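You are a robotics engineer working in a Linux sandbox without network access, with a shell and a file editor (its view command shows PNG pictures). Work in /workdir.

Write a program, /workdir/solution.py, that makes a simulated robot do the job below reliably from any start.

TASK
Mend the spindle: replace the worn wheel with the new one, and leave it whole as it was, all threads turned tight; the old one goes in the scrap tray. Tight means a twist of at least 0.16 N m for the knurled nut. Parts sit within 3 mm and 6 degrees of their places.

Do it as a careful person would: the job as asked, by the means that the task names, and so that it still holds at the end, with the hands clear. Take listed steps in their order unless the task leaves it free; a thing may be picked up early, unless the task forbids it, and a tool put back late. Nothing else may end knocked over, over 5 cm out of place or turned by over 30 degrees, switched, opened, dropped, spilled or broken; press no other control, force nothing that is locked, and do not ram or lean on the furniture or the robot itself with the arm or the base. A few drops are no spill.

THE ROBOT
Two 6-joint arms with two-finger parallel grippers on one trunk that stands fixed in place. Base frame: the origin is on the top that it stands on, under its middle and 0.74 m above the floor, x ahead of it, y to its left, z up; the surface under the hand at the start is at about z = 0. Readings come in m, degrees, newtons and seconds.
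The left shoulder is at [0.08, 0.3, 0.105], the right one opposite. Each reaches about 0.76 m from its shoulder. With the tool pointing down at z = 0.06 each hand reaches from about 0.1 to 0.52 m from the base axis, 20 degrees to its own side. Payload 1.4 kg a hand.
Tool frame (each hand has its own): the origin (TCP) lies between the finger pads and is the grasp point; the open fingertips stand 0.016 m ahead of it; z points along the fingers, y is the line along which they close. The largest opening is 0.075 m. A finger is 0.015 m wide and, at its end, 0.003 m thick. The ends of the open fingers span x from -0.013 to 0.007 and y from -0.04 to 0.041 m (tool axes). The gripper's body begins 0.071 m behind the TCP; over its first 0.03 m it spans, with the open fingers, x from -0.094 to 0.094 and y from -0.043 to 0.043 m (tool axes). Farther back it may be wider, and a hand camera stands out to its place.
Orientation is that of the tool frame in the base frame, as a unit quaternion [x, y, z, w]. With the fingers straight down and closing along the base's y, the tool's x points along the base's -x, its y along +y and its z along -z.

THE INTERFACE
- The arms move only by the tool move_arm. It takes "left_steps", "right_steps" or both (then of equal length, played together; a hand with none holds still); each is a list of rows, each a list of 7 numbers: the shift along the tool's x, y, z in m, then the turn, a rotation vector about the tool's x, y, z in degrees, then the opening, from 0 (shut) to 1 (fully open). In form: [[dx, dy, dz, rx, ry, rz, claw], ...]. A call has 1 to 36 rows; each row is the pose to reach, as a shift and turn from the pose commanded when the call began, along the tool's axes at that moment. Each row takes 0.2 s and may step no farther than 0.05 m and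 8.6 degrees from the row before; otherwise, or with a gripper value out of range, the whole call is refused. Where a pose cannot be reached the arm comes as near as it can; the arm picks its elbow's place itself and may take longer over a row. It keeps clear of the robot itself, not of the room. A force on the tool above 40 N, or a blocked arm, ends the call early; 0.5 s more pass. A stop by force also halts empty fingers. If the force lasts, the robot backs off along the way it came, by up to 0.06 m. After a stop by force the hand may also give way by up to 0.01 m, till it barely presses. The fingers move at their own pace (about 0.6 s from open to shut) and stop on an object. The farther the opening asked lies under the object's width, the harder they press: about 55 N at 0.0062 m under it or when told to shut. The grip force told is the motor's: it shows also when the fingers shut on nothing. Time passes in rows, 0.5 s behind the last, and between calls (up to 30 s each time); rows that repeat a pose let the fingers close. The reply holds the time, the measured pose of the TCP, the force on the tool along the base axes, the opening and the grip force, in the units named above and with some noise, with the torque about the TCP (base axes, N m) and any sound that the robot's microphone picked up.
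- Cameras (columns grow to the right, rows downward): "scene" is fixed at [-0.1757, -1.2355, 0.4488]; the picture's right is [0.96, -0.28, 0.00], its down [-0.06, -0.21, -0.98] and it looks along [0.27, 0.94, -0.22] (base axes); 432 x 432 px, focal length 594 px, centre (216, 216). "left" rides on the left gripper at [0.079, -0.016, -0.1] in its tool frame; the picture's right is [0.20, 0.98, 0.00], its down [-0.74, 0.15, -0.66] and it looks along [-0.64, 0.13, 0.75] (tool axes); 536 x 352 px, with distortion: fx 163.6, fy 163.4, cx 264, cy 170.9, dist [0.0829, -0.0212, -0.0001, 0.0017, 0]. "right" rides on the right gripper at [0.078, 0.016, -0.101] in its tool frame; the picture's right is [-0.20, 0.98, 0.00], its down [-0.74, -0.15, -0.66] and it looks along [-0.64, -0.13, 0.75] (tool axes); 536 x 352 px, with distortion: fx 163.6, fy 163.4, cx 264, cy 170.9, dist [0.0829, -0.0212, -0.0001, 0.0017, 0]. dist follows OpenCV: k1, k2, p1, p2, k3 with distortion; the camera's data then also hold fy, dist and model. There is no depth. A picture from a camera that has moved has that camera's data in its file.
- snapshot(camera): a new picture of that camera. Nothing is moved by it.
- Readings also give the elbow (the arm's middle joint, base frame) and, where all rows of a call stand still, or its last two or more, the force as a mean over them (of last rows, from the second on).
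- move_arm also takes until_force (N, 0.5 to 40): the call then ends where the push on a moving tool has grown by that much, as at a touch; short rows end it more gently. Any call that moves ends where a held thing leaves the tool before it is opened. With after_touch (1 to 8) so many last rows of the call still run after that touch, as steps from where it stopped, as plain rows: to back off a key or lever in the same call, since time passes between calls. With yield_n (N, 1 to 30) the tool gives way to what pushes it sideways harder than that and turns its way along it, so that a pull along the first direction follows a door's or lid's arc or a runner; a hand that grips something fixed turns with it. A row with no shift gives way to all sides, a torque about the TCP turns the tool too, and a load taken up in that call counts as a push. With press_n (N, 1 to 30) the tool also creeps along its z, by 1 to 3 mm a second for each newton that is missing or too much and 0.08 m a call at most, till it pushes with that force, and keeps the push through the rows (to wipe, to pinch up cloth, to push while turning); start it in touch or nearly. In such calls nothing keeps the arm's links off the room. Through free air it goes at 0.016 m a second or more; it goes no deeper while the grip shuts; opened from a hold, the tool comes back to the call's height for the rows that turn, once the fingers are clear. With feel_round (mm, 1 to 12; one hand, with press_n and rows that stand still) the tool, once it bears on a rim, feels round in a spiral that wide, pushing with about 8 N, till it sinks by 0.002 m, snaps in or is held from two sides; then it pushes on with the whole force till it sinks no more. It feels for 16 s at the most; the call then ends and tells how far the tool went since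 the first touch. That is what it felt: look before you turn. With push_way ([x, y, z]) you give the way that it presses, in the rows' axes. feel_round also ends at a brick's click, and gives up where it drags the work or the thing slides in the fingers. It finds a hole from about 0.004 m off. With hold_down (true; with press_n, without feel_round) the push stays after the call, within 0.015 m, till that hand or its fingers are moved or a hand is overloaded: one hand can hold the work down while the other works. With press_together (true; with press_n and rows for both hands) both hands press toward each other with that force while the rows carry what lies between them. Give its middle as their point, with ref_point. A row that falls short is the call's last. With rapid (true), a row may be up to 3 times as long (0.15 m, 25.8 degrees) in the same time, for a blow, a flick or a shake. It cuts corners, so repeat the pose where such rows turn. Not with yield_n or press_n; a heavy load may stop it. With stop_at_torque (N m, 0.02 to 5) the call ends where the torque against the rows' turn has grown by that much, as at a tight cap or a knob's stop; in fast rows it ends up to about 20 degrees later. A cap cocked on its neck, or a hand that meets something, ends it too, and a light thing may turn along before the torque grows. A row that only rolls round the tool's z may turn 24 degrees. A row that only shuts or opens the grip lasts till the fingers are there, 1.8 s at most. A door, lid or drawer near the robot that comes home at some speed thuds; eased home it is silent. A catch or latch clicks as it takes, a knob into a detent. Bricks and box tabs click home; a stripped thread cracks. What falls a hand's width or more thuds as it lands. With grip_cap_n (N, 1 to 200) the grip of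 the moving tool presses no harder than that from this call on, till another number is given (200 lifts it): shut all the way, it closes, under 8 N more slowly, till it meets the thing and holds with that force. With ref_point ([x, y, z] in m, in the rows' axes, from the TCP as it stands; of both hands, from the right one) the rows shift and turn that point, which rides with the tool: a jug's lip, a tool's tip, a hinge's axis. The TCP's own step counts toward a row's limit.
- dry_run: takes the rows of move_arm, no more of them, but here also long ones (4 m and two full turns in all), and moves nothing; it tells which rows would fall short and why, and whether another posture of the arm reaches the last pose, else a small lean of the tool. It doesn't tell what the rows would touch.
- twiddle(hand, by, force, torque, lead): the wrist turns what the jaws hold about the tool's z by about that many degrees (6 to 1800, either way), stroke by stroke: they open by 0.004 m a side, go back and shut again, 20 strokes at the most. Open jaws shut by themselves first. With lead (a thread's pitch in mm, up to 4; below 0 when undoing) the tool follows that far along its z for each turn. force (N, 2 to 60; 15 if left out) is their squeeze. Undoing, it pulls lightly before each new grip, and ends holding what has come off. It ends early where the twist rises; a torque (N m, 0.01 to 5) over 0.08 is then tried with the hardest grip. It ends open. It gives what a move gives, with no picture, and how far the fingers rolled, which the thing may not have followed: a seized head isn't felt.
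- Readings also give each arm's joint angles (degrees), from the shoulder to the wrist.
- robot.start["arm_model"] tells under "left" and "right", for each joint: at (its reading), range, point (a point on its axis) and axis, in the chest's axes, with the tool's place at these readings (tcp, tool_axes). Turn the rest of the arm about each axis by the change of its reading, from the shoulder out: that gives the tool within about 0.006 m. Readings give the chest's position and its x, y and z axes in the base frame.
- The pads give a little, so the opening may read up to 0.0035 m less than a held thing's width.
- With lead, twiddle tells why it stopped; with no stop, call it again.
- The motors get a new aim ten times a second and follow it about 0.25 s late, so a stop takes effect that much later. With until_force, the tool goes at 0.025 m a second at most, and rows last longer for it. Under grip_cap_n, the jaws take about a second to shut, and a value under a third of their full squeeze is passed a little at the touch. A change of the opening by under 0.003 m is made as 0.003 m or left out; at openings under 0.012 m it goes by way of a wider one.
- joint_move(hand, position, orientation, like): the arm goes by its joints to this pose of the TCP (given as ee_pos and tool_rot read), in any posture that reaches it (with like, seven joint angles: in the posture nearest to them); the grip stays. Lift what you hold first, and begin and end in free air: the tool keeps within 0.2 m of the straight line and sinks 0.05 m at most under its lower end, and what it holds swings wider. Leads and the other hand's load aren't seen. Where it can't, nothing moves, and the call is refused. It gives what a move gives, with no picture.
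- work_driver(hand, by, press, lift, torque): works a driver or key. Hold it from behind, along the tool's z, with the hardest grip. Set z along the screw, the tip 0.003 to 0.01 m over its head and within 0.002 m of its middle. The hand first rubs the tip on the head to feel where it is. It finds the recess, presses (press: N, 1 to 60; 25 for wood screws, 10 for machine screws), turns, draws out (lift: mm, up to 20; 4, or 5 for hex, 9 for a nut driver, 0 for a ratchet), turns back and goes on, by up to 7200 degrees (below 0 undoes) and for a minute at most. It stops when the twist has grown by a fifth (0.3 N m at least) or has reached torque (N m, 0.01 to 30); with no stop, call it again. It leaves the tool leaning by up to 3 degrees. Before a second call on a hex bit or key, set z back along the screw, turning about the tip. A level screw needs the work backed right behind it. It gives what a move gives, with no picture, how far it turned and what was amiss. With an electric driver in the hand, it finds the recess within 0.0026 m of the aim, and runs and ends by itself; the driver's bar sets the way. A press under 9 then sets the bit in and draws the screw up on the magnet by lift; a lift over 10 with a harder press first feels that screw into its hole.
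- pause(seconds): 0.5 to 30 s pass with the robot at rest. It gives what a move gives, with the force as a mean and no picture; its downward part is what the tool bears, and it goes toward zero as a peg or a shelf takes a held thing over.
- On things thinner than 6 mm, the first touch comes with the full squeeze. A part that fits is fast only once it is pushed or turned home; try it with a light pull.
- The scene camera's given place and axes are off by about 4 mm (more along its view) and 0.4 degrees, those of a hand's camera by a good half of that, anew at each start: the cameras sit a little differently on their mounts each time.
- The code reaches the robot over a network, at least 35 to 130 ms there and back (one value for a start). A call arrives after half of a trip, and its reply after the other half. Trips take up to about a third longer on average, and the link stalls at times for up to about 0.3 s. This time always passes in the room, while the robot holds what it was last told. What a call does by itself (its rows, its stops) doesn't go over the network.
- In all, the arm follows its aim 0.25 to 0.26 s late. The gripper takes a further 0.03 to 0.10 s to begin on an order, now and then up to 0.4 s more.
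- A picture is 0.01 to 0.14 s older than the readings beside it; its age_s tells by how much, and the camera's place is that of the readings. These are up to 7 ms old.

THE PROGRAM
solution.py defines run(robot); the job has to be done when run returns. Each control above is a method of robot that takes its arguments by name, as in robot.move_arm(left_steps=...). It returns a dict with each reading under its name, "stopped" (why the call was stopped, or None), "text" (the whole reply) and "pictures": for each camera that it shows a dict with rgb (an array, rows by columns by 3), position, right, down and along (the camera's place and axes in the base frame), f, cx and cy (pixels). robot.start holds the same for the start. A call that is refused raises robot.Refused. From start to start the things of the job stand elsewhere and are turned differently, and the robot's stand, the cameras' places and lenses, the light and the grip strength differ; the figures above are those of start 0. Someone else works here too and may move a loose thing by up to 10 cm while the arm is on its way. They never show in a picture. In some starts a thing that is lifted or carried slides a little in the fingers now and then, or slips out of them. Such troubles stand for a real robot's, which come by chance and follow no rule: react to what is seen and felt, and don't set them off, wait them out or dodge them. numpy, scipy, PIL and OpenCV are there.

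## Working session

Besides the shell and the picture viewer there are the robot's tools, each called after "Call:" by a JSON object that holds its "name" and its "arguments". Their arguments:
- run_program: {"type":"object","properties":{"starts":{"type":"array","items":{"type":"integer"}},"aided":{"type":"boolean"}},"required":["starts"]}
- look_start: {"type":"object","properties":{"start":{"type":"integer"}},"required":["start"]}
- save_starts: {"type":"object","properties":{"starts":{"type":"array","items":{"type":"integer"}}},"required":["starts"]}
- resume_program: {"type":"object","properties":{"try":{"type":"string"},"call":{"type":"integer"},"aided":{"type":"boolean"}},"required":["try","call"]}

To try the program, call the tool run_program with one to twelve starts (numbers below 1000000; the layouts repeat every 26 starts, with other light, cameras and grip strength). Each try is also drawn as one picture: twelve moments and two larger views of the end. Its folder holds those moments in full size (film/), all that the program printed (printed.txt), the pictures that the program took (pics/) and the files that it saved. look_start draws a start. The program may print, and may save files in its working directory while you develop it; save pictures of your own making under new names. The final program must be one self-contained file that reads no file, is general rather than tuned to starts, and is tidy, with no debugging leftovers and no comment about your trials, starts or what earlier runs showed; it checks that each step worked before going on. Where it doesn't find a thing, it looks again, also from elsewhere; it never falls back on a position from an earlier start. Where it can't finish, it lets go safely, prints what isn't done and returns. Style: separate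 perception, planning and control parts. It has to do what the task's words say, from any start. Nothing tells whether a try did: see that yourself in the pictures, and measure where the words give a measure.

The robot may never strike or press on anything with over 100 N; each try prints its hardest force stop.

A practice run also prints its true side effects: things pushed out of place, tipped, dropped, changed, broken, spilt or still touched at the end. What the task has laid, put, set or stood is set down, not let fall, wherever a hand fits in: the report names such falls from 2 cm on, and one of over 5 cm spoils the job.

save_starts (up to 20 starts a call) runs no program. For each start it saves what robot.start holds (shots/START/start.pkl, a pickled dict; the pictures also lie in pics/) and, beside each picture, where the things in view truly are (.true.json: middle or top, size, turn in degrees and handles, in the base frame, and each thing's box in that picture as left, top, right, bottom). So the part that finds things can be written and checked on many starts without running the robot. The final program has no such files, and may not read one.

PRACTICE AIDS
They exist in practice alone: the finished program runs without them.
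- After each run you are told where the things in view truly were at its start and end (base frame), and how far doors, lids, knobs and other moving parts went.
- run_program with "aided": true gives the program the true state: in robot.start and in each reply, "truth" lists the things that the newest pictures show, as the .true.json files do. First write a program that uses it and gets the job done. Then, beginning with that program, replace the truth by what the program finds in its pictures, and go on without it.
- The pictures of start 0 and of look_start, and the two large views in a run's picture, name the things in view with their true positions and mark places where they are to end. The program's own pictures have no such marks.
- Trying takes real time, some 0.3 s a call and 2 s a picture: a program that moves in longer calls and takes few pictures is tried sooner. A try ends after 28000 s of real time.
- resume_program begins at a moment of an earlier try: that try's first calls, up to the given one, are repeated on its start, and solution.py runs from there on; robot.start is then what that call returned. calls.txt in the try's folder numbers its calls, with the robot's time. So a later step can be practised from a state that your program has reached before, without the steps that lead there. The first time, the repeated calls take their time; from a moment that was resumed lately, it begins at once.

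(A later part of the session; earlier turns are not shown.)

```bash
cd /workdir && diff -r src_038 src -x __pycache__
```

```text
diff -r -x __pycache__ src_038/dev.py src/dev.py
12c12
<     _CK[_ST["n"]] = _pk.dumps(dict(start={k: v for k, v in j.hand.robot.start.items() if k not in ("pictures", "truth")}, todo=len(j.to_do), hand=j.hand.side, spindle=b.spindle, leaflets=b.leaflets, bare=b.bare, lost=b.lost, ud=[k for k, v in {**b.stack, **b.loose}.items() if v[0][-1] is True], stack={k: v[1] for k, v in b.stack.items()}, loose={k: v[1] for k, v in b.loose.items()},
---
>     _CK[_ST["n"]] = _pk.dumps(dict(start={k: v for k, v in j.hand.robot.start.items() if k not in ("pictures", "truth")}, todo=len(j.to_do), hand=j.hand.side, spindle=b.spindle, leaflets=b.leaflets, bare=b.bare, lost=b.lost, ud=[k for k, v in {**b.stack, **b.loose}.items() if getattr(v[0], "roll", 0)], stack={k: v[1] for k, v in b.stack.items()}, loose={k: v[1] for k, v in b.loose.items()},
diff -r -x __pycache__ src_038/p2_things.py src/p2_things.py
22,23c22,24
< # opening `gap` and with the tool leaning by one of `tilts`.
< Part = namedtuple("Part", "name solids mark radius height entry seat width pad gap tilts upside_down", defaults=[False])
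---
> # opening `gap` and with the tool leaning by one of `tilts`. One that lies wrong has to `roll` onto its top (1) or
> # onto its foot (-1).
> Part = namedtuple("Part", "name solids mark radius height entry seat width pad gap tilts roll", defaults=[0])
41c42,43
<      Cylinder("dark", 0.006, 0.0141, 0.0142, trust=0.7), Cylinder("mirror", 0.019, 0.0, 0.0001, trust=0.5)],
---
>      Cylinder("dark", 0.006, 0.0141, 0.0142, trust=0.7), Cylinder("mirror", 0.019, 0.0, 0.0001, trust=0.5),
>      Cylinder("dark", 0.006, -0.0001, 0.0, trust=0.7)],
55,56c57,58
<     NUT._replace(upside_down=True, pad=0.016),
<     FLANGE._replace(upside_down=True, width=0.038, pad=0.014, gap=0.054,
---
>     NUT._replace(roll=1, pad=0.016),
>     FLANGE._replace(roll=1, width=0.038, pad=0.014, gap=0.054,
61c63
<     return next(other for other in STACK + UPSIDE_DOWN if other.name == part.name and other is not part)
---
>     return next(other for other in (NEW_WHEEL, *STACK, *UPSIDE_DOWN) if other.name == part.name and other is not part)
131a134,141
> 
> 
> def as_taken(part, place):
>     """A round part that lies tipped is taken across its rim."""
>     if not (is_round(part) and is_tipped(place)):
>         return part
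>     rim, width = part.solids[0], 2 * part.radius
>     return part._replace(roll=part.roll or -1, width=width, gap=width + 0.016, pad=(rim.low + rim.high) / 2)
diff -r -x __pycache__ src_038/p4_find.py src/p4_find.py
126c126,128
<     return [sighting for sighting in found if convincing(sighting, CERTAIN)]
---
>     # Many a corner looks like a piece of a round rim, so the middle of a round part has to show too.
>     return [sighting for sighting in found if convincing(sighting, CERTAIN)
>             and (not is_round(part) or view.sees(apply(sighting.place, part.height * EZ)))]
diff -r -x __pycache__ src_038/p5_plan.py src/p5_plan.py
8a9
> TILT_RANGE = (-37, 47)
290a292
>     floor = 0.0 if part is GUARD or is_tipped(place) else -0.03
292a295,296
>         if is_round(part) and is_tipped(place) and abs(tool[2, 1]) > 0.3:
>             continue
296c300
<             gap = hand.clearance(path, on_tool, skip, floor=0.0 if part is GUARD else -0.03).min()
---
>             gap = hand.clearance(path, on_tool, skip, floor).min()
315c319
<     tilt = -np.degrees(np.arcsin(hand.held[0, 2]))
---
>     tilt = np.degrees(np.arctan2(-hand.held[0, 2], -hand.held[2, 2]))
321,322c325,328
<         places = [] if min(TURNING_TILTS) + 7 < tilt < max(TURNING_TILTS) - 7 else parking_spots(hand, bench, part)
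<         tipping = pose(axes=turn((tilt - (-37 if tilt > 0 else 47)) * EY))
---
>         flat = tilt if part.roll < 0 else wrap(tilt + 180)
>         leaning = np.clip(flat, *TILT_RANGE)
>         places = parking_spots(hand, bench, part) if abs(flat - leaning) < 111 else []
>         tipping = pose(axes=turn((tilt - leaning) * EY))
353a360,362
>     if is_tipped(place) and is_round(part):
>         tilts = [tilt + side * lean(place) for tilt in part.tilts[1:2] + SPARE_TILTS for side in (-1, 1)]
>         return best_grasp(hands, bench, as_taken(part, place), "rim", tilts, least=-9)
356c365
<         return best_grasp(hands, bench, part, "table", tilts, least=-9) if part is GUARD else None
---
>         return best_grasp(hands, bench, part, "table", tilts, least=-9)
367c376
<             grasp = raised(grasp_on(part, 0, tilt), 0.003 if is_tipped(place) else 0)
---
>             grasp = raised(grasp_on(part, 0, tilt), 0.003 if part is GUARD and is_tipped(place) else 0)
diff -r -x __pycache__ src_038/p6_hand.py src/p6_hand.py
76c76,78
<         twin.part, twin.held = part, inverse(tool) @ (place if part is GUARD else turned_to(place, yaw_of(tool) + 180))
---
>         twin.part, twin.held = part, inverse(tool) @ place
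>         if is_round(part):
>             twin.held = twin.held @ standing((0, 0), heading(twin.held[1]) - 90)
diff -r -x __pycache__ src_038/p7_lookout.py src/p7_lookout.py
93c93
<         note("  find", thing.name, [(fmt(s.place), round(s.support, 2), s.count, "UD" * (s.thing[-1] is True)) for s in sorted(found, key=likelihood)[::-1][:2]], tru(thing.name))  #dbg
---
>         note("  find", thing.name, [(fmt(s.place), round(s.support, 2), s.count, "UD" * getattr(s.thing, "roll", 0)) for s in sorted(found, key=likelihood)[::-1][:2]], tru(thing.name))  #dbg
diff -r -x __pycache__ src_038/p8_job.py src/p8_job.py
31c31
<                 if not self.hand.part.upside_down:
---
>                 if not self.hand.part.roll:
59c59
<         tool = self.reach(part, "rim" if part.upside_down else goal)
---
>         tool = self.reach(part, "rim" if part.roll else goal)
60a61
>         part = as_taken(part, place)
81c82
<                 return apply(self.lookout.look_at(hand, part) - place, part.pad * EZ)
---
>                 return apply(self.lookout.look_at(hand, part) - place, as_taken(part, place).pad * EZ)
94c95
<             self.bring_in(hand, raised(tool, rise), part.gap)
---
>             self.bring_in(hand, raised(tool, rise), as_taken(part, place).gap)
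96c97
<             if np.linalg.norm(moved) > tolerance:
---
>             if np.linalg.norm(moved) > tolerance or abs(self.bench.place_of(part)[:3, 2] @ place[:3, 2]) < 0.85:
153,154c154,155
<         """Stand the held part on its rim, and roll it on between loose fingers until it tips onto its other face."""
<         hand, spot = self.hand, self.carry_to_free_spot("rim")
---
>         """Stand the held part on its rim, and roll it on between loose fingers until it tips onto the right face."""
>         hand, part, spot = self.hand, self.hand.part, self.carry_to_free_spot("rim")
157c158,159
<         hand.drag(raised(spot, -0.014) @ inverse(hand.held), 0.04 * radial(heading(spot[:3, 2])), grip_cap_n=1.5)
---
>         spot = raised(spot, max(0.0075, -part.roll * part.pad) - apply(spot, part.pad * EZ)[2])
>         hand.drag(spot @ inverse(hand.held), 0.041 * part.roll * spot[:3, 2] * [1, 1, 0], grip_cap_n=1.5)
159c161
<         self.leave(turned_over(hand.part), standing(apply(hand.now, PAD)), HOVER)
---
>         self.leave(turned_over(part), standing(apply(hand.now, PAD)), HOVER)
```

```bash
cd /workdir && cat src/p0_head.py src/p1_solids.py src/p2_things.py
```

```text
"""Replace the worn wheel of the deburring spindle.

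The file has five parts: geometry, models of the things, perception, planning and control.
Lengths are in metres and angles in degrees, unless a name or comment says otherwise.
"""
from collections import namedtuple
from contextlib import suppress
from copy import copy
from functools import cached_property
from itertools import product

import cv2
import numpy as np
from scipy.ndimage import binary_erosion, distance_transform_edt, gaussian_filter1d, maximum_filter1d
from scipy.optimize import least_squares
from scipy.sparse.csgraph import dijkstra
from scipy.spatial import ConvexHull
from scipy.spatial.transform import Rotation

# ======================================================================================
# Geometry
# ======================================================================================

EX, EY, EZ = np.eye(3)


def unit(v):
    return v / np.maximum(np.linalg.norm(v, axis=-1, keepdims=True), 1e-12)


def dot(a, b):
    return np.sum(a * b, axis=-1)


def wrap(angle):
    return (angle + 180) % 360 - 180


def heading(v):
    return np.degrees(np.arctan2(v[..., 1], v[..., 0]))


def radial(angle):
    a = np.radians(angle)
    return np.stack([np.cos(a), np.sin(a), 0 * a], axis=-1)


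def turn(vector):
    return Rotation.from_rotvec(vector, degrees=True).as_matrix()


def turn_of(matrix):
    return Rotation.from_matrix(matrix[:3, :3]).as_rotvec(degrees=True)


def pose(place=(0, 0, 0), axes=np.eye(3)):
    matrix = np.eye(4)
    matrix[:3, :3], matrix[:3, 3] = axes, place
    return matrix


def inverse(p):
    return pose(-p[:3, 3] @ p[:3, :3], p[:3, :3].T)


def apply(p, points):
    return np.asarray(points) @ p[:3, :3].T + p[:3, 3]


def motion(shift, rotation, pivot):
    """The rigid motion that turns about the pivot and then shifts."""
    axes = turn(rotation)
    return pose(np.add(shift, pivot) - axes @ pivot, axes)


def standing(place, yaw=0.0, height=0.0):
    return pose((place[0], place[1], height), turn(yaw * EZ))


def raised(p, height):
    return pose(height * EZ) @ p


def yaw_of(p):
    return heading(p[:3, 0])


def turned_to(p, yaw):
    """The pose turned about its own z axis to that yaw."""
    return p @ standing((0, 0), yaw - yaw_of(p))


def lean(p):
    return np.degrees(np.arccos(np.clip(p[2, 2], -1, 1)))


def apart(a, b):
    """The distance and the angle between two poses."""
    return np.linalg.norm(a[:3, 3] - b[:3, 3]), np.linalg.norm(turn_of(inverse(a) @ b))


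def between(a, b, step, step_angle):
    """Poses on the straight way from a (left out) to b."""
    distance, angle = apart(a, b)
    count = max(1, int(np.ceil(max(distance / step, angle / step_angle))))
    way = inverse(a) @ b
    rotation = turn_of(way)
    return [a @ pose(way[:3, 3] * s, turn(rotation * s)) for s in np.arange(1, count + 1) / count]


# ======================================================================================
# Models: the things as sets of simple solids
# ======================================================================================


def edge_rows(points, tangent, face_a, face_b):
    """Samples of an edge: the point, the edge's direction and the normals of its two faces."""
    return np.stack(np.broadcast_arrays(points, tangent, face_a, face_b), axis=1)


def spread(low, high, spacing):
    count = max(1, int(round(abs(high - low) / spacing)))
    return low + (high - low) * (np.arange(count) + 0.5) / count


def tube_crossings(eye, rays, radius):
    """Where rays enter and leave an endless upright tube; inf and -inf if they miss it."""
    a = dot(rays[:, :2], rays[:, :2]) + 1e-12
    b = rays[:, :2] @ eye[:2]
    root = b * b - a * (eye[:2] @ eye[:2] - radius ** 2)
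    half = np.where(root > 0, np.sqrt(np.abs(root)), -np.inf)
    return (-b - half) / a, (-b + half) / a


class Cylinder:
    """An upright cylinder with rounded rims. Its trust is the weight of its edges in a fit."""

    def __init__(self, colour, radius, low, high, fillet=0.0, at=(0, 0), trust=1.0):
        self.colour, self.radius, self.low, self.high = colour, radius, low, high
        self.fillet, self.centre, self.trust = fillet, np.array([*at, 0.0]), trust

    def rim(self, radius, z, outward, upward, spacing):
        out = radial(spread(-180, 180, np.degrees(spacing / radius)))
        return edge_rows(self.centre + radius * out + z * EZ, np.cross(EZ, out), outward * out, upward * EZ)

    def edges(self, eye, spacing):
        radius, low, high = self.radius - self.fillet, self.low + self.fillet, self.high - self.fillet
        rows = [self.rim(radius, high, 1, 1, spacing), self.rim(radius, low, 1, -1, spacing)]
        away = np.linalg.norm((eye - self.centre)[:2])
        if away > self.radius and high - low > spacing:
            for side in (-1, 1):
                out = radial(heading(eye - self.centre) + side * np.degrees(np.arccos(self.radius / away)))
                points = self.centre + radius * out + np.outer(spread(low, high, spacing), EZ)
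                across = 0.3 * np.cross(EZ, out)
                rows.append(edge_rows(points, EZ, out + across, out - across))
        return np.concatenate(rows)

    def hit(self, eye, rays):
        near, far = tube_crossings(eye - self.centre, rays, self.radius)
        ends = (np.array([[self.low], [self.high]]) - eye[2]) / (rays[:, 2] + 1e-12)
        near, far = np.maximum(near, ends.min(0)), np.minimum(far, ends.max(0))
        return np.where((near < far) & (near > 0), near, np.inf)


class Wall(Cylinder):
    """A piece of a thin tube, reaching `span` to either side of +x."""

    def __init__(self, colour, radius, bore, low, high, span):
        super().__init__(colour, radius, low, high)
        self.bore, self.span = bore, span

    def edges(self, eye, spacing):
        rows = np.concatenate([super().edges(eye, spacing), self.rim(self.bore, self.low, -1, -1, spacing)])
        rows = [rows[(np.abs(heading(rows[:, 0])) < self.span) & (rows[:, 0, 2] < self.high)]]
        heights = np.outer(spread(self.low, self.high, spacing), EZ)
        for side in (-1, 1):
            out = radial(side * self.span)
            for radius, outward in ((self.radius, 1), (self.bore, -1)):
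                rows.append(edge_rows(radius * out + heights, EZ, outward * out, side * np.cross(EZ, out)))
        return np.concatenate(rows)

    def hit(self, eye, rays):
        reach = np.array(tube_crossings(eye, rays, self.radius) + tube_crossings(eye, rays, self.bore))
        points = eye + np.clip(reach, -9, 9)[..., None] * rays
        on_wall = (np.abs(heading(points)) < self.span) & (points[..., 2] > self.low) & (points[..., 2] < self.high)
        return np.where(on_wall & (reach > 0), reach, np.inf).min(0)


class Hull:
    """A convex solid that only hides what lies behind it."""

    def __init__(self, corners):
        self.planes = ConvexHull(corners).equations

    def hit(self, eye, rays):
        slope = rays @ self.planes[:, :3].T + 1e-12
        reach = -(self.planes[:, :3] @ eye + self.planes[:, 3]) / slope
        near = np.where(slope < 0, reach, -np.inf).max(1)
        far = np.where(slope > 0, reach, np.inf).min(1)
        return np.where((near < far) & (near > 0), near, np.inf)


class Box(Hull):
    """A box round the z axis with rounded edges."""

    def __init__(self, colour, half_x, half_y, low, high, fillet=0.0, trust=1.0):
        self.colour, self.fillet, self.trust = colour, fillet, trust
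        self.centre, self.half = (low + high) / 2 * EZ, np.array([half_x, half_y, (high - low) / 2])
        super().__init__(self.centre + self.half * (2 * np.array(list(np.ndindex(2, 2, 2))) - 1))

    def edges(self, eye, spacing):
        core, rows = self.half - self.fillet, []
        for along, a, b in ((EX, EY, EZ), (EY, EZ, EX), (EZ, EX, EY)):
            line = np.outer(spread(-core @ along, core @ along, spacing), along)
            for face_a, face_b in ((a, b), (a, -b), (-a, b), (-a, -b)):
                rows.append(edge_rows(self.centre + core * (face_a + face_b) + line, along, face_a, face_b))
        return np.concatenate(rows)


# The spindle's frame lies on the table under the shaft; the guard is open toward its -x.
HOUSING_TOP = 0.063
SHAFT_TOP = 0.136
PIN_TOP = 0.084
PINS = ((0.016, 0.0501), (0.016, -0.0501))
PITCH = 0.0015
THREAD_LENGTH = 0.009
HOUSING = [
    Box("housing", 0.060, 0.070, -0.01, HOUSING_TOP, 0.002),
    Box("housing", 0.062, 0.092, 0.0, 0.006, 0.0005, trust=0.6),
    Cylinder("housing", 0.019, 0.064, 0.074, trust=2),
    Cylinder("housing", 0.006, 0.06, 0.118, trust=0.3),
    Cylinder("housing", 0.005, 0.1, SHAFT_TOP, 0.001, trust=0.3),
    *(Cylinder("housing", 0.004, 0.06, PIN_TOP, at=pin, trust=0) for pin in PINS),
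]

# What a search looks for first: a patch of this colour and radius at this height. Then it tries the yaws.
Mark = namedtuple("Mark", "colour radius height yaws")
Thing = namedtuple("Thing", "name solids mark")
# A part's frame lies in the middle of its foot. On the spindle the foot meets the shaft or the pins at the height
# `entry` and rests at `seat`. The pads take the part where it is `width` wide, `pad` over its foot, from the
# opening `gap` and with the tool leaning by one of `tilts`. One that lies wrong has to `roll` onto its top (1) or
# onto its foot (-1).
Part = namedtuple("Part", "name solids mark radius height entry seat width pad gap tilts roll", defaults=[0])

GUARD = Part(
    "guard",
    [Cylinder("orange", 0.0392, 0.0811, 0.0842, 0.0003), Wall("orange", 0.039, 0.0365, 0.0, 0.082, 122.9),
     Cylinder("dark", 0.0126, 0.089, 0.1056, 0.0015, trust=0.5),
     *(Cylinder("orange", 0.0091, 0.0, 0.0137, 0.0005, at=pin, trust=2) for pin in PINS),
     *(Cylinder("orange", 0.0047, 0.0137, 0.0138, at=pin, trust=6) for pin in PINS)],
    Mark("orange", 0.039, 0.084, range(0, 360, 30)),
    radius=0.062, height=0.106, entry=PIN_TOP, seat=0.064, width=0.026, pad=0.097, gap=0.044, tilts=(25, 30, 35))
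NUT = Part(
    "nut",
    [Cylinder("brass", 0.01655, 0.0, 0.0132, 0.0013), Cylinder("hole", 0.0055, 0.0132, 0.0133, trust=0.5)],
    Mark("brass", 0.017, 0.013, [0]),
    radius=0.017, height=0.013, entry=SHAFT_TOP, seat=0.120, width=0.034, pad=0.0105, gap=0.05, tilts=(12, 17, 22))
FLANGE = Part(
    "flange",
    [Cylinder("steel", 0.019, 0.0035, 0.0036), Cylinder("steel", 0.01275, 0.0036, 0.0141, 0.0005),
     Cylinder("dark", 0.006, 0.0141, 0.0142, trust=0.7), Cylinder("mirror", 0.019, 0.0, 0.0001, trust=0.5),
     Cylinder("dark", 0.006, -0.0001, 0.0, trust=0.7)],
    Mark("steel", 0.015, 0.014, [0]),
    radius=0.019, height=0.014, entry=SHAFT_TOP, seat=0.106, width=0.026, pad=0.014, gap=0.036, tilts=(17, 22, 27))
WORN_WHEEL = Part(
    "worn wheel",
    [Cylinder("dark", 0.0268, 0.0, 0.03, 0.0015, trust=0.2), Cylinder("dark", 0.0268, 0.028, 0.032, 0.0015),
     Cylinder("dark", 0.0118, 0.032, 0.0321, trust=2)],
    Mark("dark", 0.027, 0.032, [0]),
    radius=0.027, height=0.032, entry=SHAFT_TOP, seat=0.074, width=0.054, pad=0.017, gap=0.07, tilts=(20, 26, 32))
NEW_WHEEL = WORN_WHEEL._replace(
    name="new wheel", mark=Mark("red", 0.027, 0.032, [0]), tilts=(20, 26, 32, 14, 38),
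    solids=[Cylinder("red", 0.0269, 0.0, 0.032, 0.0015), Cylinder("steel", 0.0118, 0.032, 0.0321)])
STACK = (WORN_WHEEL, FLANGE, NUT, GUARD)
UPSIDE_DOWN = (
    NUT._replace(roll=1, pad=0.016),
    FLANGE._replace(roll=1, width=0.038, pad=0.014, gap=0.054,
                    solids=[Cylinder("steel", 0.019, 0.0139, 0.014), Cylinder("dark", 0.006, 0.014, 0.0141, trust=3)]))


def turned_over(part):
    return next(other for other in (NEW_WHEEL, *STACK, *UPSIDE_DOWN) if other.name == part.name and other is not part)


def faces(thing):
    """The ways up of a thing that a picture tells apart."""
    return (thing, turned_over(thing)) if thing.name == FLANGE.name else (thing,)


def spindle_solids(stack):
    solids = list(HOUSING)
    for part, height in stack:
        for solid in map(copy, part.solids):
            solid.low, solid.high = solid.low + height, solid.high + height
            solids.append(solid)
    return solids


SPINDLE = Thing("spindle", spindle_solids((part, part.seat) for part in STACK),
                GUARD.mark._replace(height=GUARD.seat + GUARD.mark.height))
TRAY = Thing("tray", [Box("yellow", 0.075, 0.055, 0.0, 0.03, 0.002)], Mark("yellow", 0.07, 0.02, range(0, 180, 30)))
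TRAY_FLOOR = 0.004

# The leaflet's frame lies in the middle of its front foot edge; the sheet leans back toward +x.
LEAFLET_TOP = np.array([0.134, 0.0, 0.265])
LEAFLET_HALF = 0.21
LEAFLET = [Hull([np.add(corner, side * LEAFLET_HALF * EY) for side in (-1, 1)
                 for corner in ((0, 0, -0.001), LEAFLET_TOP, (0.193, 0, -0.001))])]

# The gripper, in the tool's frame.
FULL_OPENING = 0.075
SHUT = 0.002
PAD = np.array([-0.001, 0.0, 0.008])
FINGERTIP = np.array([0.001, 0.0, 0.016])
# Straight stretches of the open fingers' outline as the hand cameras see it (mm), and their outer side along y.
FINGER_EDGES = (
    ((6.3, -41.2, 13), (6.2, -43.0, 3), -1), ((2.4, 43.2, 13), (2.2, 45.2, 3), 1),
    ((7.4, -42.9, -8), (7.4, -55.7, -40), -1), ((1.9, 47.8, -8), (2.0, 61.1, -40), 1),
    ((-21.2, -39.0, 3), (-55.0, -41.4, -35), 1), ((-21.8, 38.3, 3), (-55.6, 40.6, -35), -1),
)


def gripper_solids(opening):
    finger = [(x, y, 0.017) for x in (0.007, -0.004) for y in (-0.001, 0.003)]
    finger += [(x, y, -0.07) for x in (0.007, -0.08) for y in (-0.001, 0.026)] + [(0.007, 0.026, -0.045)]
    fingers = [Hull([(x, side * (opening / 2 + y), z) for x, y, z in finger]) for side in (-1, 1)]
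    return fingers + [Hull([(x, y, z) for x in (-0.095, 0.007) for y in (-0.05, 0.05) for z in (-0.062, -0.2)])]


def gripper_balls(opening, camera):
    """Balls (x, y, z, radius) that cover the gripper and its camera."""
    finger = ((0.001, 0.001, 0.013, 0.003), (-0.003, 0.003, 0.0, 0.006), (-0.022, 0.004, -0.012, 0.008),
              (0.0, 0.007, -0.018, 0.008), (-0.005, 0.012, -0.042, 0.014), (-0.04, 0.01, -0.04, 0.014),
              (-0.008, 0.012, -0.066, 0.016), (-0.045, 0.012, -0.07, 0.016), (-0.08, 0.012, -0.07, 0.016))
    balls = [(x, side * (opening / 2 + y), z, r) for x, y, z, r in finger for side in (-1, 1)]
    balls += [(-0.008, 0, -0.075, 0.014), (-0.08, 0, -0.075, 0.014), (-0.044, 0, -0.1, 0.04),
              (-0.044, 0, -0.14, 0.032), (-0.044, 0, -0.17, 0.036), (*camera, 0.024),
              (0.045, 0.7 * camera[1], -0.115, 0.014), (0.012, 0.3 * camera[1], -0.125, 0.014)]
    return np.array(balls)


def half_height(part, place):
    """How high the middle of a round part is over its lowest point, if it is turned as in the pose `place`."""
    return part.radius * np.linalg.norm(place[:2, 2]) + part.height / 2 * abs(place[2, 2])


def is_round(thing):
    return len(thing.mark.yaws) == 1


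def is_tipped(place):
    return lean(place) > 18


def as_taken(part, place):
    """A round part that lies tipped is taken across its rim."""
    if not (is_round(part) and is_tipped(place)):
        return part
    rim, width = part.solids[0], 2 * part.radius
    return part._replace(roll=part.roll or -1, width=width, gap=width + 0.016, pad=(rim.low + rim.high) / 2)


def top_of(part, place):
    """Where a fingertip from above bears on a part that lies there."""
    radius, half = part.solids[0].radius, part.mark.height / 2
    return apply(place, half * EZ) + EZ / max(np.linalg.norm(place[:2, 2]) / radius, abs(place[2, 2]) / half)


def part_balls(part):
    """Balls (x, y, z, radius) that cover a part."""
    if part is GUARD:
        balls = [(0, 0, 0.045, 0.045)] + [(*pin, 0.009, 0.011) for pin in PINS]
        return np.array(balls + [(*(0.031 * out[:2]), z, 0.012)
                                 for out in radial(np.arange(0, 360, 45)) for z in (0.01, 0.076)])
    size = part.height / 2
    return np.array([(*((part.radius - 0.8 * size) * out[:2]), size, size) for out in radial(np.arange(0, 360, 45))])
```

```bash
cd /workdir && cat src/p5_plan.py
```

```text
# ======================================================================================
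# Planning
# ======================================================================================

TOOL_DOWN = np.diag([-1.0, 1.0, -1.0])
WORK_RADIUS = 0.48
YAWS = np.arange(-180, 180, 10.0)
SPARE_TILTS = (8, 0, -10, -20, -30, 35, 42)
TILT_RANGE = (-37, 47)
TURNING_TILTS = (-32, 38)
RIGHTING_TILTS = (60, 45, -30, 75, -42, 30)
SHOVING_TILTS = (-32, -15, 0, 18, 38)
# The height of a part's foot when it is clear of the shaft, and how far over a part or the tray the hand waits.
CLEAR = SHAFT_TOP + 0.014
HOVER = 0.04
TRAY_HOVER = 0.055
# Postures that a way may pass: the reach from the arm's base, the height and the tilt of the tool.
STOPOVERS = ((0.2, 0.13, 10), (0.16, 0.2, 14), (0.2, 0.21, 20), (0.3, 0.08, 18), (0.3, 0.16, 20), (0.28, 0.23, 25),
             (0.17, 0.27, 31), (0.22, 0.29, 35), (0.33, 0.31, 42))


def tool_axes(yaw, tilt):
    """The fingers point down and lean by `tilt` toward the heading `yaw`; the camera is behind them."""
    return turn(yaw * EZ) @ turn(-tilt * EY) @ TOOL_DOWN


def grasp_on(part, yaw, tilt):
    """The tool's pose in a part's frame."""
    axes = tool_axes(yaw, tilt)
    return pose(part.pad * EZ - axes @ PAD, axes)


class Arm:
    """Kinematics of one arm. Its joints: heading, shoulder, elbow, wrist pitch, wrist yaw, roll."""

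    SHOULDER_OUT, UPPER, FORE, WRIST = 0.02, 0.264, np.array([0.245, 0.0, 0.06]), 0.074
    TOOL = pose((0.166, 0, -0.044), turn(90 * EY))

    def __init__(self, model, chest):
        self.base = np.add(chest, [*model["point"][0][:2], model["point"][1][2]])
        ranges = np.delete(np.array(model["range"], float), 2, axis=0)
        ranges[0] = np.abs(ranges[0]).min() * np.array([-1, 1])
        ranges[4] -= 90
        self.low, self.high = ranges.T

    def heading_to(self, point):
        return heading(point - self.base)

    def distance_to(self, point):
        return np.linalg.norm((point - self.base)[..., :2], axis=-1)

    def joints(self, tool):
        """The joint angles for a tool pose, or None if the arm is too short."""
        wrist = tool @ inverse(self.TOOL)
        azimuth = self.heading_to(wrist[:3, 3])
        pitch, yaw, roll = Rotation.from_matrix(turn(-azimuth * EZ) @ wrist[:3, :3]).as_euler("YZX", degrees=True)
        out = self.distance_to(wrist[:3, 3]) - self.SHOULDER_OUT - self.WRIST * np.cos(np.radians(pitch))
        up = wrist[2, 3] - self.base[2] + self.WRIST * np.sin(np.radians(pitch))
        span, fore = np.hypot(out, up), np.linalg.norm(self.FORE)
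        if not 0.05 < span < self.UPPER + fore:
            return None
        at_shoulder = np.arccos((self.UPPER ** 2 + span ** 2 - fore ** 2) / (2 * self.UPPER * span))
        at_elbow = np.arccos((self.UPPER ** 2 + fore ** 2 - span ** 2) / (2 * self.UPPER * fore))
        shoulder = np.degrees(np.arctan2(out, up) - at_shoulder)
        elbow = np.degrees(np.pi - at_elbow + np.arctan2(self.FORE[2], self.FORE[0]))
        return np.array([azimuth, shoulder, elbow, pitch + 90 - shoulder - elbow, yaw, roll])

    def slack(self, joints):
        """How far the nearest joint is from its limit, or the elbow from being stretched."""
        return min(np.min(joints - self.low), np.min(self.high - joints), (joints[2] - 22) / 4)

    def chain(self, joints):
        """For rows of joint angles: the tool poses, and balls that cover the links from the wrist back."""
        def about(axis, angles):
            return turn(np.outer(angles, axis))

        q = np.atleast_2d(joints).T
        upper = about(EZ, q[0]) @ about(EY, q[1])
        fore = upper @ about(EY, q[2] - 90)
        link = fore @ about(EY, q[3])
        shoulder = self.base + self.SHOULDER_OUT * radial(q[0])
        elbow = shoulder + self.UPPER * upper[..., 2]
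        knuckle = elbow + fore @ self.FORE
        wrist = np.tile(np.eye(4), (len(knuckle), 1, 1))
        wrist[:, :3, 3] = knuckle + self.WRIST * link[..., 0]
        wrist[:, :3, :3] = link @ about(EZ, q[4]) @ about(EX, q[5])
        centres = [wrist[:, :3, 3] + 0.05 * link[..., 2]]
        centres += [knuckle + s * (elbow - knuckle) for s in np.arange(5) / 5]
        centres += [elbow + s * (shoulder - elbow) for s in np.arange(7) / 6]
        balls = np.stack(centres, axis=1)
        return wrist @ self.TOOL, np.concatenate([balls, np.full((*balls.shape[:2], 1), 0.042)], axis=2)

    def tool(self, joints):
        return self.chain(joints)[0][0]

    def posture(self, azimuth, reach, height, tilt):
        return self.joints(pose((self.base + reach * radial(azimuth)) * [1, 1, 0] + height * EZ,
                                tool_axes(azimuth, tilt)))

    def balls(self, joints, on_tool):
        """For rows of joint angles: the balls that ride on the tool, and those of the links."""
        tools, links = self.chain(joints)
        moved = np.tile(on_tool, (len(tools), 1, 1))
        moved[..., :3] = np.einsum("nij,kj->nki", tools[:, :3, :3], on_tool[:, :3]) + tools[:, None, :3, 3]
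        return moved, links


def calibrate(arm, bearings):
    """Where the spindle stands in an arm's own terms, and how far its joints are from their readings.

    A bearing is a pair of joint readings and the tool's pose in the spindle's frame.
    """
    joints, tools = map(np.array, zip(*bearings))

    def misses(x):
        miss = arm.chain(joints + [0, *x[4:]])[0] - standing(x, x[3], x[2]) @ tools
        return np.concatenate([miss[:, :3, 3].ravel() / 0.002, miss[:, :3, :3].ravel() / 0.012,
                               x[4:] / [2, 2, 2, 3, 3], [x[2] / 0.005]])

    first = arm.tool(joints[0]) @ inverse(tools[0])
    x = least_squares(misses, [*first[:2, 3], 0, yaw_of(first), 0, 0, 0, 0, 0], loss="soft_l1", x_scale="jac").x
    return standing(x, x[3], x[2]), x[4:]


def outside(excess):
    """The signed distance from a box-like shape, given how far a point exceeds it along each axis."""
    return np.linalg.norm(np.maximum(excess, 0), axis=-1) + np.minimum(excess.max(-1), 0)


def from_post(points, foot, radius, top):
    across = np.linalg.norm(points[..., :2] - foot[:2], axis=-1)
    return outside(np.stack([across - radius, points[..., 2] - top], axis=-1))


def from_solid(points, solid):
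    if isinstance(solid, Box):
        return outside(np.abs(points - solid.centre) - solid.half)
    return np.maximum(from_post(points, solid.centre, solid.radius, solid.high), -points[..., 2])


def from_balls(points, balls):
    return np.min(np.linalg.norm(points[..., None, :] - balls[..., None, :, :3], axis=-1) - balls[..., None, :, 3], -1)


def from_trunk(points):
    """The trunk is a round foot with a mast that leans back."""
    mast = unit(np.array([-0.3, 0.0, 1.0]))
    off_mast = np.linalg.norm(np.cross(points - 0.06 * EZ, mast), axis=-1) - 0.03
    return np.minimum(from_post(points, np.zeros(2), 0.052, 0.08), off_mast)


def from_arm_foot(points, base):
    """An arm stands on a post and a flat plate."""
    plate = outside(np.abs(points - base * [1, 1, 0]) - [0.038, 0.105, 0.045])
    return np.minimum(from_post(points, base, 0.042, 0.12), plate)


class Bench:
    """What is known of the things on the table.

    By name, `stack` holds the parts on the spindle with their heights, `loose` the other things with their places,
    and `lost` the points near which things have to be looked for again. `setbacks` counts those of the present step.
    """

    def __init__(self):
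        self.arms = []
        self.spindle = None
        self.leaflets = []
        self.bare = np.zeros(TABLE.shape[:2], bool)
        self.stack = {part.name: (part, part.seat) for part in STACK}
        self.loose = {}
        self.lost = {}
        self.setbacks = 0
        self.random = np.random.default_rng(0)

    def variation(self):
        """A random part for a plan's score, so that a plan which keeps failing gives way to others."""
        return self.random.uniform(-1, 1) * np.clip(0.1 * (self.setbacks - 2), 0, 0.3)

    def place_of(self, thing):
        if thing.name in self.stack:
            return raised(self.spindle, self.stack[thing.name][1])
        return self.loose.get(thing.name, (thing, None))[1]

    def as_it_lies(self, thing):
        return {**self.stack, **self.loose}.get(thing.name, (thing, None))[0]

    def forget(self, thing):
        for entries in (self.stack, self.loose, self.lost):
            entries.pop(thing.name, None)

    def without(self, thing):
        twin = copy(self)
        twin.stack, twin.loose, twin.lost = dict(self.stack), dict(self.loose), dict(self.lost)
        twin.forget(thing)
        return twin

    def enter(self, thing, place):
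        self.forget(thing)
        if is_round(thing) and not is_tipped(place):
            place = standing(apply(place, thing.pad * EZ), yaw_of(place), place[2, 3])
        self.loose[thing.name] = (thing, place)

    def enter_on_spindle(self, part, height):
        self.forget(part)
        self.stack[part.name] = (part, height)

    def from_shaft(self, place):
        return np.linalg.norm((place - self.spindle)[:2, 3])

    def things(self, skip):
        """(solids, place) of all that may hide the thing `skip`."""
        return ([(spindle_solids(self.stack.values()), self.spindle)] + [(LEAFLET, place) for place in self.leaflets]
                + [(thing.solids, place) for thing, place in self.without(skip).without(TRAY).loose.values()])

    def distance(self, points, skip=()):
        """How far points are from the nearest thing, other than the table and the things named in `skip`."""
        gaps = [from_trunk(points)] + [from_arm_foot(points, arm.base) for arm in self.arms]
        planes = LEAFLET[0].planes
        gaps += [np.max(apply(inverse(place), points) @ planes[:, :3].T + planes[:, 3], -1) for place in self.leaflets]
        things = [(thing.solids, place) for thing, place in self.loose.values() if thing.name not in skip]
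        if self.spindle is not None:
            stack = [entry for name, entry in self.stack.items() if name not in skip]
            things.append((spindle_solids(stack), self.spindle))
        for solids, place in things:
            local = apply(inverse(place), points)
            gaps += [from_solid(local, solid) for solid in solids]
        return np.min(gaps, axis=0)


def shortest_route(nodes, is_free):
    """The shortest free chain of the given joint angles from the first to the second, or None."""
    cost = np.linalg.norm((nodes[:, None] - nodes) * [1, 1.5, 1.5, 0.7, 0.7, 0.4], axis=2) + 8
    free = set()
    for _ in range(500):
        length, onward = dijkstra(cost, indices=1, return_predecessors=True)
        if np.isinf(length[0]):
            break
        route = [0]
        while route[-1] != 1:
            route.append(onward[route[-1]])
        for a, b in zip(route, route[1:]):
            if (a, b) not in free and not is_free(joint_steps(nodes[a], nodes[b], 2.5)):
                cost[a, b] = cost[b, a] = np.inf
                break
            free.add((a, b))
        else:
            return nodes[route]
    return None


def plan_route(hand, start, goal):
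    """Joint angles between which the arm goes from the start to the goal, clear of everything; or None."""
    arm, on_tool = hand.arm, hand.tool_balls(loaded=True)
    ends = hand.clearance([start, goal], on_tool)
    stops = [arm.joints(raised(arm.tool(end), lift)) for end in (start, goal) for lift in (0.03, 0.06, 0.1, 0.15)]
    for middle in np.linspace(start, goal, 6):
        for reach, height, tilt in STOPOVERS:
            stops.append(arm.posture(middle[0], reach, height, tilt))
            stops.append(np.concatenate([stops[-1][:4], middle[4:]]))
    stops = np.unique(np.round(hand.limited([joints for joints in stops if joints is not None], 2.5)), axis=0)
    for margin in (0.025, 0.015, 0.007):
        def clear(path):
            eased = [gap - 0.002 + max(0.04 * margin, -0.1 * gap) * np.abs(path - end).max(1)
                     for gap, end in zip(ends, (start, goal))]
            return hand.clearance(path, on_tool) >= np.minimum(margin, np.minimum(*eased))

        route = shortest_route(np.vstack([start, goal, stops[clear(stops)]]), lambda path: clear(path).all())
        if route is not None:
            note("  route", hand.side, len(route), margin, ends.round(3), goal.round())  #dbg
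            return route
    return None


def nearest(hands, point):
    return sorted(hands, key=lambda hand: hand.arm.distance_to(point))


def joint_steps(a, b, step):
    return np.linspace(a, b, int(np.abs(b - a).max() / step) + 2)[1:]


def ease(hand, part, grasp, place, yaws, rise, spare=False):
    """For each yaw of a part at a place: how well the hand gets there from `rise` over it; -inf if it doesn't.

    The part itself is in the way only if it is tipped or to be spared.
    """
    scores = np.full(len(yaws), -np.inf)
    on_tool = hand.tool_balls(part.gap)
    skip = [] if spare or is_tipped(place) else [part.name]
    skip += [TRAY.name] if lies_in_tray(hand.bench, place) else []
    floor = 0.0 if part is GUARD or is_tipped(place) else -0.03
    for k, yaw in enumerate(yaws):
        tool = turned_to(place, yaw) @ grasp
        if is_round(part) and is_tipped(place) and abs(tool[2, 1]) > 0.3:
            continue
        path = [hand.arm.joints(raised(tool, lift)) for lift in (0, 0.02, max(0.03, rise / 2), rise)]
        slack = min(map(hand.slack, path))
        if slack > 2.5 and all(np.abs(path[0] - joints).max() > 8 for joints in hand.barred):
            gap = hand.clearance(path, on_tool, skip, floor).min()
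            if gap > -0.003:
                scores[k] = np.interp(gap, [-0.003, 0.005, 0.02], [-1, 0.3, 1]) + min(slack, 8) / 20
                scores[k] -= abs(path[0][5]) / 200 + abs(hand.bench.variation())
    return scores


def rise_over(bench, part, place):
    """How far over a place a part has to be lifted before it travels."""
    if place[2, 3] > HOUSING_TOP - 0.01:
        return CLEAR - (HOUSING_TOP if is_tipped(place) else place[2, 3])
    if part is GUARD and is_tipped(place):
        return HOVER + 0.03
    return TRAY_HOVER if lies_in_tray(bench, place) else HOVER


def landings(hand, goal):
    """The places at the goal where the hand can put the part that it holds, as (score, place); best first."""
    bench, part, grasp, found = hand.bench, hand.part, inverse(hand.held), []
    tilt = np.degrees(np.arctan2(-hand.held[0, 2], -hand.held[2, 2]))
    if goal == "spindle":
        places = [raised(bench.spindle, part.seat)] if min(part.tilts) - 7 < tilt < max(part.tilts) + 7 else []
    elif goal == "tray":
        places = [bench.place_of(TRAY) @ pose((x, 0, TRAY_FLOOR)) for x in (0, -0.025, 0.025)]
    elif goal == "rim":
        flat = tilt if part.roll < 0 else wrap(tilt + 180)
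        leaning = np.clip(flat, *TILT_RANGE)
        places = parking_spots(hand, bench, part) if abs(flat - leaning) < 111 else []
        tipping = pose(axes=turn((tilt - leaning) * EY))
        grasp = raised(tipping, half_height(part, tipping)) @ raised(grasp, -part.height / 2)
    else:
        places = parking_spots(hand, bench, part, shared=goal == "relay")
    for rank, place in enumerate(places):
        yaws = np.array([yaw_of(place)]) if part is GUARD and goal == "spindle" else YAWS
        scores = ease(hand, part, grasp, place, yaws, rise_over(bench, part, place))
        if part is GUARD:
            # Best it faces the arm as it does on the spindle.
            swing = hand.arm.heading_to(place[:3, 3]) - hand.arm.heading_to(bench.spindle[:3, 3])
            scores -= np.abs(wrap(yaws - yaw_of(bench.spindle) - swing)) / 100
        if np.isfinite(scores.max()):
            tool = turned_to(place, yaws[scores.argmax()]) @ grasp
            found.append((scores.max() - 0.1 * rank + bench.variation(), tool @ hand.held))
    return sorted(found, key=lambda landing: -landing[0])


def plan_landing(hand, start, goal):
    """The best place at the goal to which the held part can be carried from the joint angles `start`, or None."""
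    for _, place in landings(hand, goal):
        over = hand.solve(raised(place, rise_over(hand.bench, hand.part, place)) @ inverse(hand.held))
        if plan_route(hand, start, over) is not None:
            return place
    return None


def plan_grasp(hands, bench, part, goal):
    """The hand and the tool's pose with which a part is best taken in order to bring it to the goal, or None.

    A part that lies awkwardly is taken in whatever way will do, to be put down in a better place first.
    """
    place = bench.place_of(part)
    if is_tipped(place) and is_round(part):
        tilts = [tilt + side * lean(place) for tilt in part.tilts[1:2] + SPARE_TILTS for side in (-1, 1)]
        return best_grasp(hands, bench, as_taken(part, place), "rim", tilts, least=-9)
    if is_tipped(place):
        tilts = RIGHTING_TILTS if lean(place) > 45 else part.tilts + SPARE_TILTS
        return best_grasp(hands, bench, part, "table", tilts, least=-9)
    tilts = part.tilts if part.name in bench.stack else part.tilts + SPARE_TILTS
    return (best_grasp(hands, bench, part, goal, TURNING_TILTS if goal == "rim" else part.tilts, least=0.4)
            or best_grasp(hands, bench, part, "table", tilts, least=-9))


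def best_grasp(hands, bench, part, goal, tilts, least):
    place, plans = bench.place_of(part), []
    rise = rise_over(bench, part, place)
    for hand in hands:
        for rank, tilt in enumerate(tilts):
            grasp = raised(grasp_on(part, 0, tilt), 0.003 if part is GUARD and is_tipped(place) else 0)
            scores = ease(hand, part, grasp, place, YAWS, max(rise, HOVER))
            scores[scores < least] = -np.inf
            if part is GUARD and goal == "spindle":
                scores += ease(hand, part, grasp, raised(bench.spindle, part.seat),
                               YAWS + yaw_of(bench.spindle) - yaw_of(place), CLEAR - part.seat)
            tool = turned_to(place, YAWS[scores.argmax()]) @ grasp
            score = scores.max() - 0.1 * min(rank, 3) - hand.arm.distance_to(bench.spindle[:3, 3])
            if goal != "table" and np.isfinite(score):
                score += max((there for there, _ in landings(hand.holding(part, tool, place), goal)), default=-np.inf)
            if np.isfinite(score):
                plans.append((score + bench.variation(), hand, tool))
    for _, hand, tool in sorted(plans, key=lambda plan: -plan[0]):
        lifted = hand.solve(raised(tool, rise))
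        if (plan_route(hand, hand.joints, lifted) is not None
                and plan_landing(hand.holding(part, tool, place), lifted, goal) is not None):
            return hand, tool
    return None


def plan_shove(hands, bench, part):
    """The hand, the pose and the stroke with which the shut fingertips shove a part that lies awkwardly; or None.

    It goes into the open or, if it is tipped, along its axis onto a face. The fingers push from behind; where they
    don't fit in there, they bear on its top.
    """
    place, plans = bench.place_of(part), []
    top, tipped, yaws = top_of(part, place), is_tipped(place), YAWS[::2]
    behind, under = (part.height / 2 + 0.022, 0.007) if tipped else (part.radius + 0.02, part.height / 2)
    for ahead in radial(heading(place[:3, 2]) + np.arange(0, 360, 180 if tipped else 30)):
        track = top - 0.005 * EZ + np.outer((0.02, 0.04, 0.06), ahead)
        room = bench.distance(track, [part.name]) - part.radius
        if room.min() < -0.004 or floor_at(bench, pose(track[-1])) != floor_at(bench, pose(top)):
            continue
        strokes = ((True, top - under * EZ - behind * ahead, behind + 0.024),
                   (False, top - 0.007 * EZ - (0 if tipped else 0.45 * part.radius) * ahead, 0.06))
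        for hand, tilt, (pushing, start, length) in product(hands, SHOVING_TILTS, strokes):
            tip = pose(axes=tool_axes(0, tilt)) @ pose(-FINGERTIP)
            scores = np.min([ease(hand, part._replace(gap=SHUT), tip, pose(start + way * ahead), yaws, TRAY_HOVER,
                                  spare=pushing and way == 0) for way in (0, length / 2, length)], axis=0)
            if np.isfinite(scores.max()):
                tool = standing(start, yaws[scores.argmax()], start[2]) @ tip
                plans.append((scores.max() + 50 * room.mean() + 2 * pushing, hand, tool, length * ahead))
    return max(plans, key=lambda plan: plan[0])[1:] if plans else None


def parking_spots(hand, bench, part, shared=False):
    """Places on the bare table with room round them, within easy reach and near the spindle; best first.

    A shared place is one where the other hand can take the part over.
    """
    room = distance_transform_edt(bench.bare) * CELL - part.radius
    gap = bench.distance(TABLE + 0.01 * EZ) - part.radius
    score = (np.minimum(room, 0.05) + np.interp(gap, (0, 0.07, 0.14), (0, 0.07, 0.095))
             - 0.5 * np.maximum(np.abs(hand.arm.distance_to(TABLE) - 0.315) - 0.065, 0)
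             - (0.02 if part is GUARD else 0.08) * np.linalg.norm(TABLE - bench.spindle[:3, 3], axis=-1))
    if shared:
        score -= 2 * np.maximum(np.max([arm.distance_to(TABLE) for arm in bench.arms], axis=0) - 0.46, 0)
    score[(room < 0.012) | (gap < 0.025) | ~around(bench.spindle[:3, 3], WORK_RADIUS - 0.05)] = -np.inf
    spots = []
    while len(spots) < 8 and np.isfinite(score.max()):
        spots.append(standing(TABLE.reshape(-1, 3)[score.argmax()]))
        score[around(spots[-1][:3, 3], 0.04)] = -np.inf
    return spots


def stroke_yaws(hand, bench):
    """The tool's yaws, in rising order, through which the hand can turn the nut in one stroke."""
    yaws = hand.arm.heading_to(bench.spindle[:3, 3]) + np.linspace(-60, 60, 17)
    free = np.isfinite(ease(hand, NUT, grasp_on(NUT, 0, NUT.tilts[0]), raised(bench.spindle, NUT.seat), yaws, 0.018))
    runs = np.split(np.flatnonzero(free), np.flatnonzero(np.diff(np.flatnonzero(free)) > 1) + 1)
    return yaws[max(runs, key=len)]


def lies_in_tray(bench, place):
    tray = bench.place_of(TRAY)
    return tray is not None and np.all(np.abs((inverse(tray) @ place)[:2, 3]) < TRAY.solids[0].half[:2])


def floor_at(bench, place):
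    """The height of the surface on which a loose part at that place stands."""
    if np.all(np.abs((inverse(bench.spindle) @ place)[:2, 3]) < HOUSING[0].half[:2]):
        return HOUSING_TOP
    return TRAY_FLOOR if lies_in_tray(bench, place) else 0.0
```

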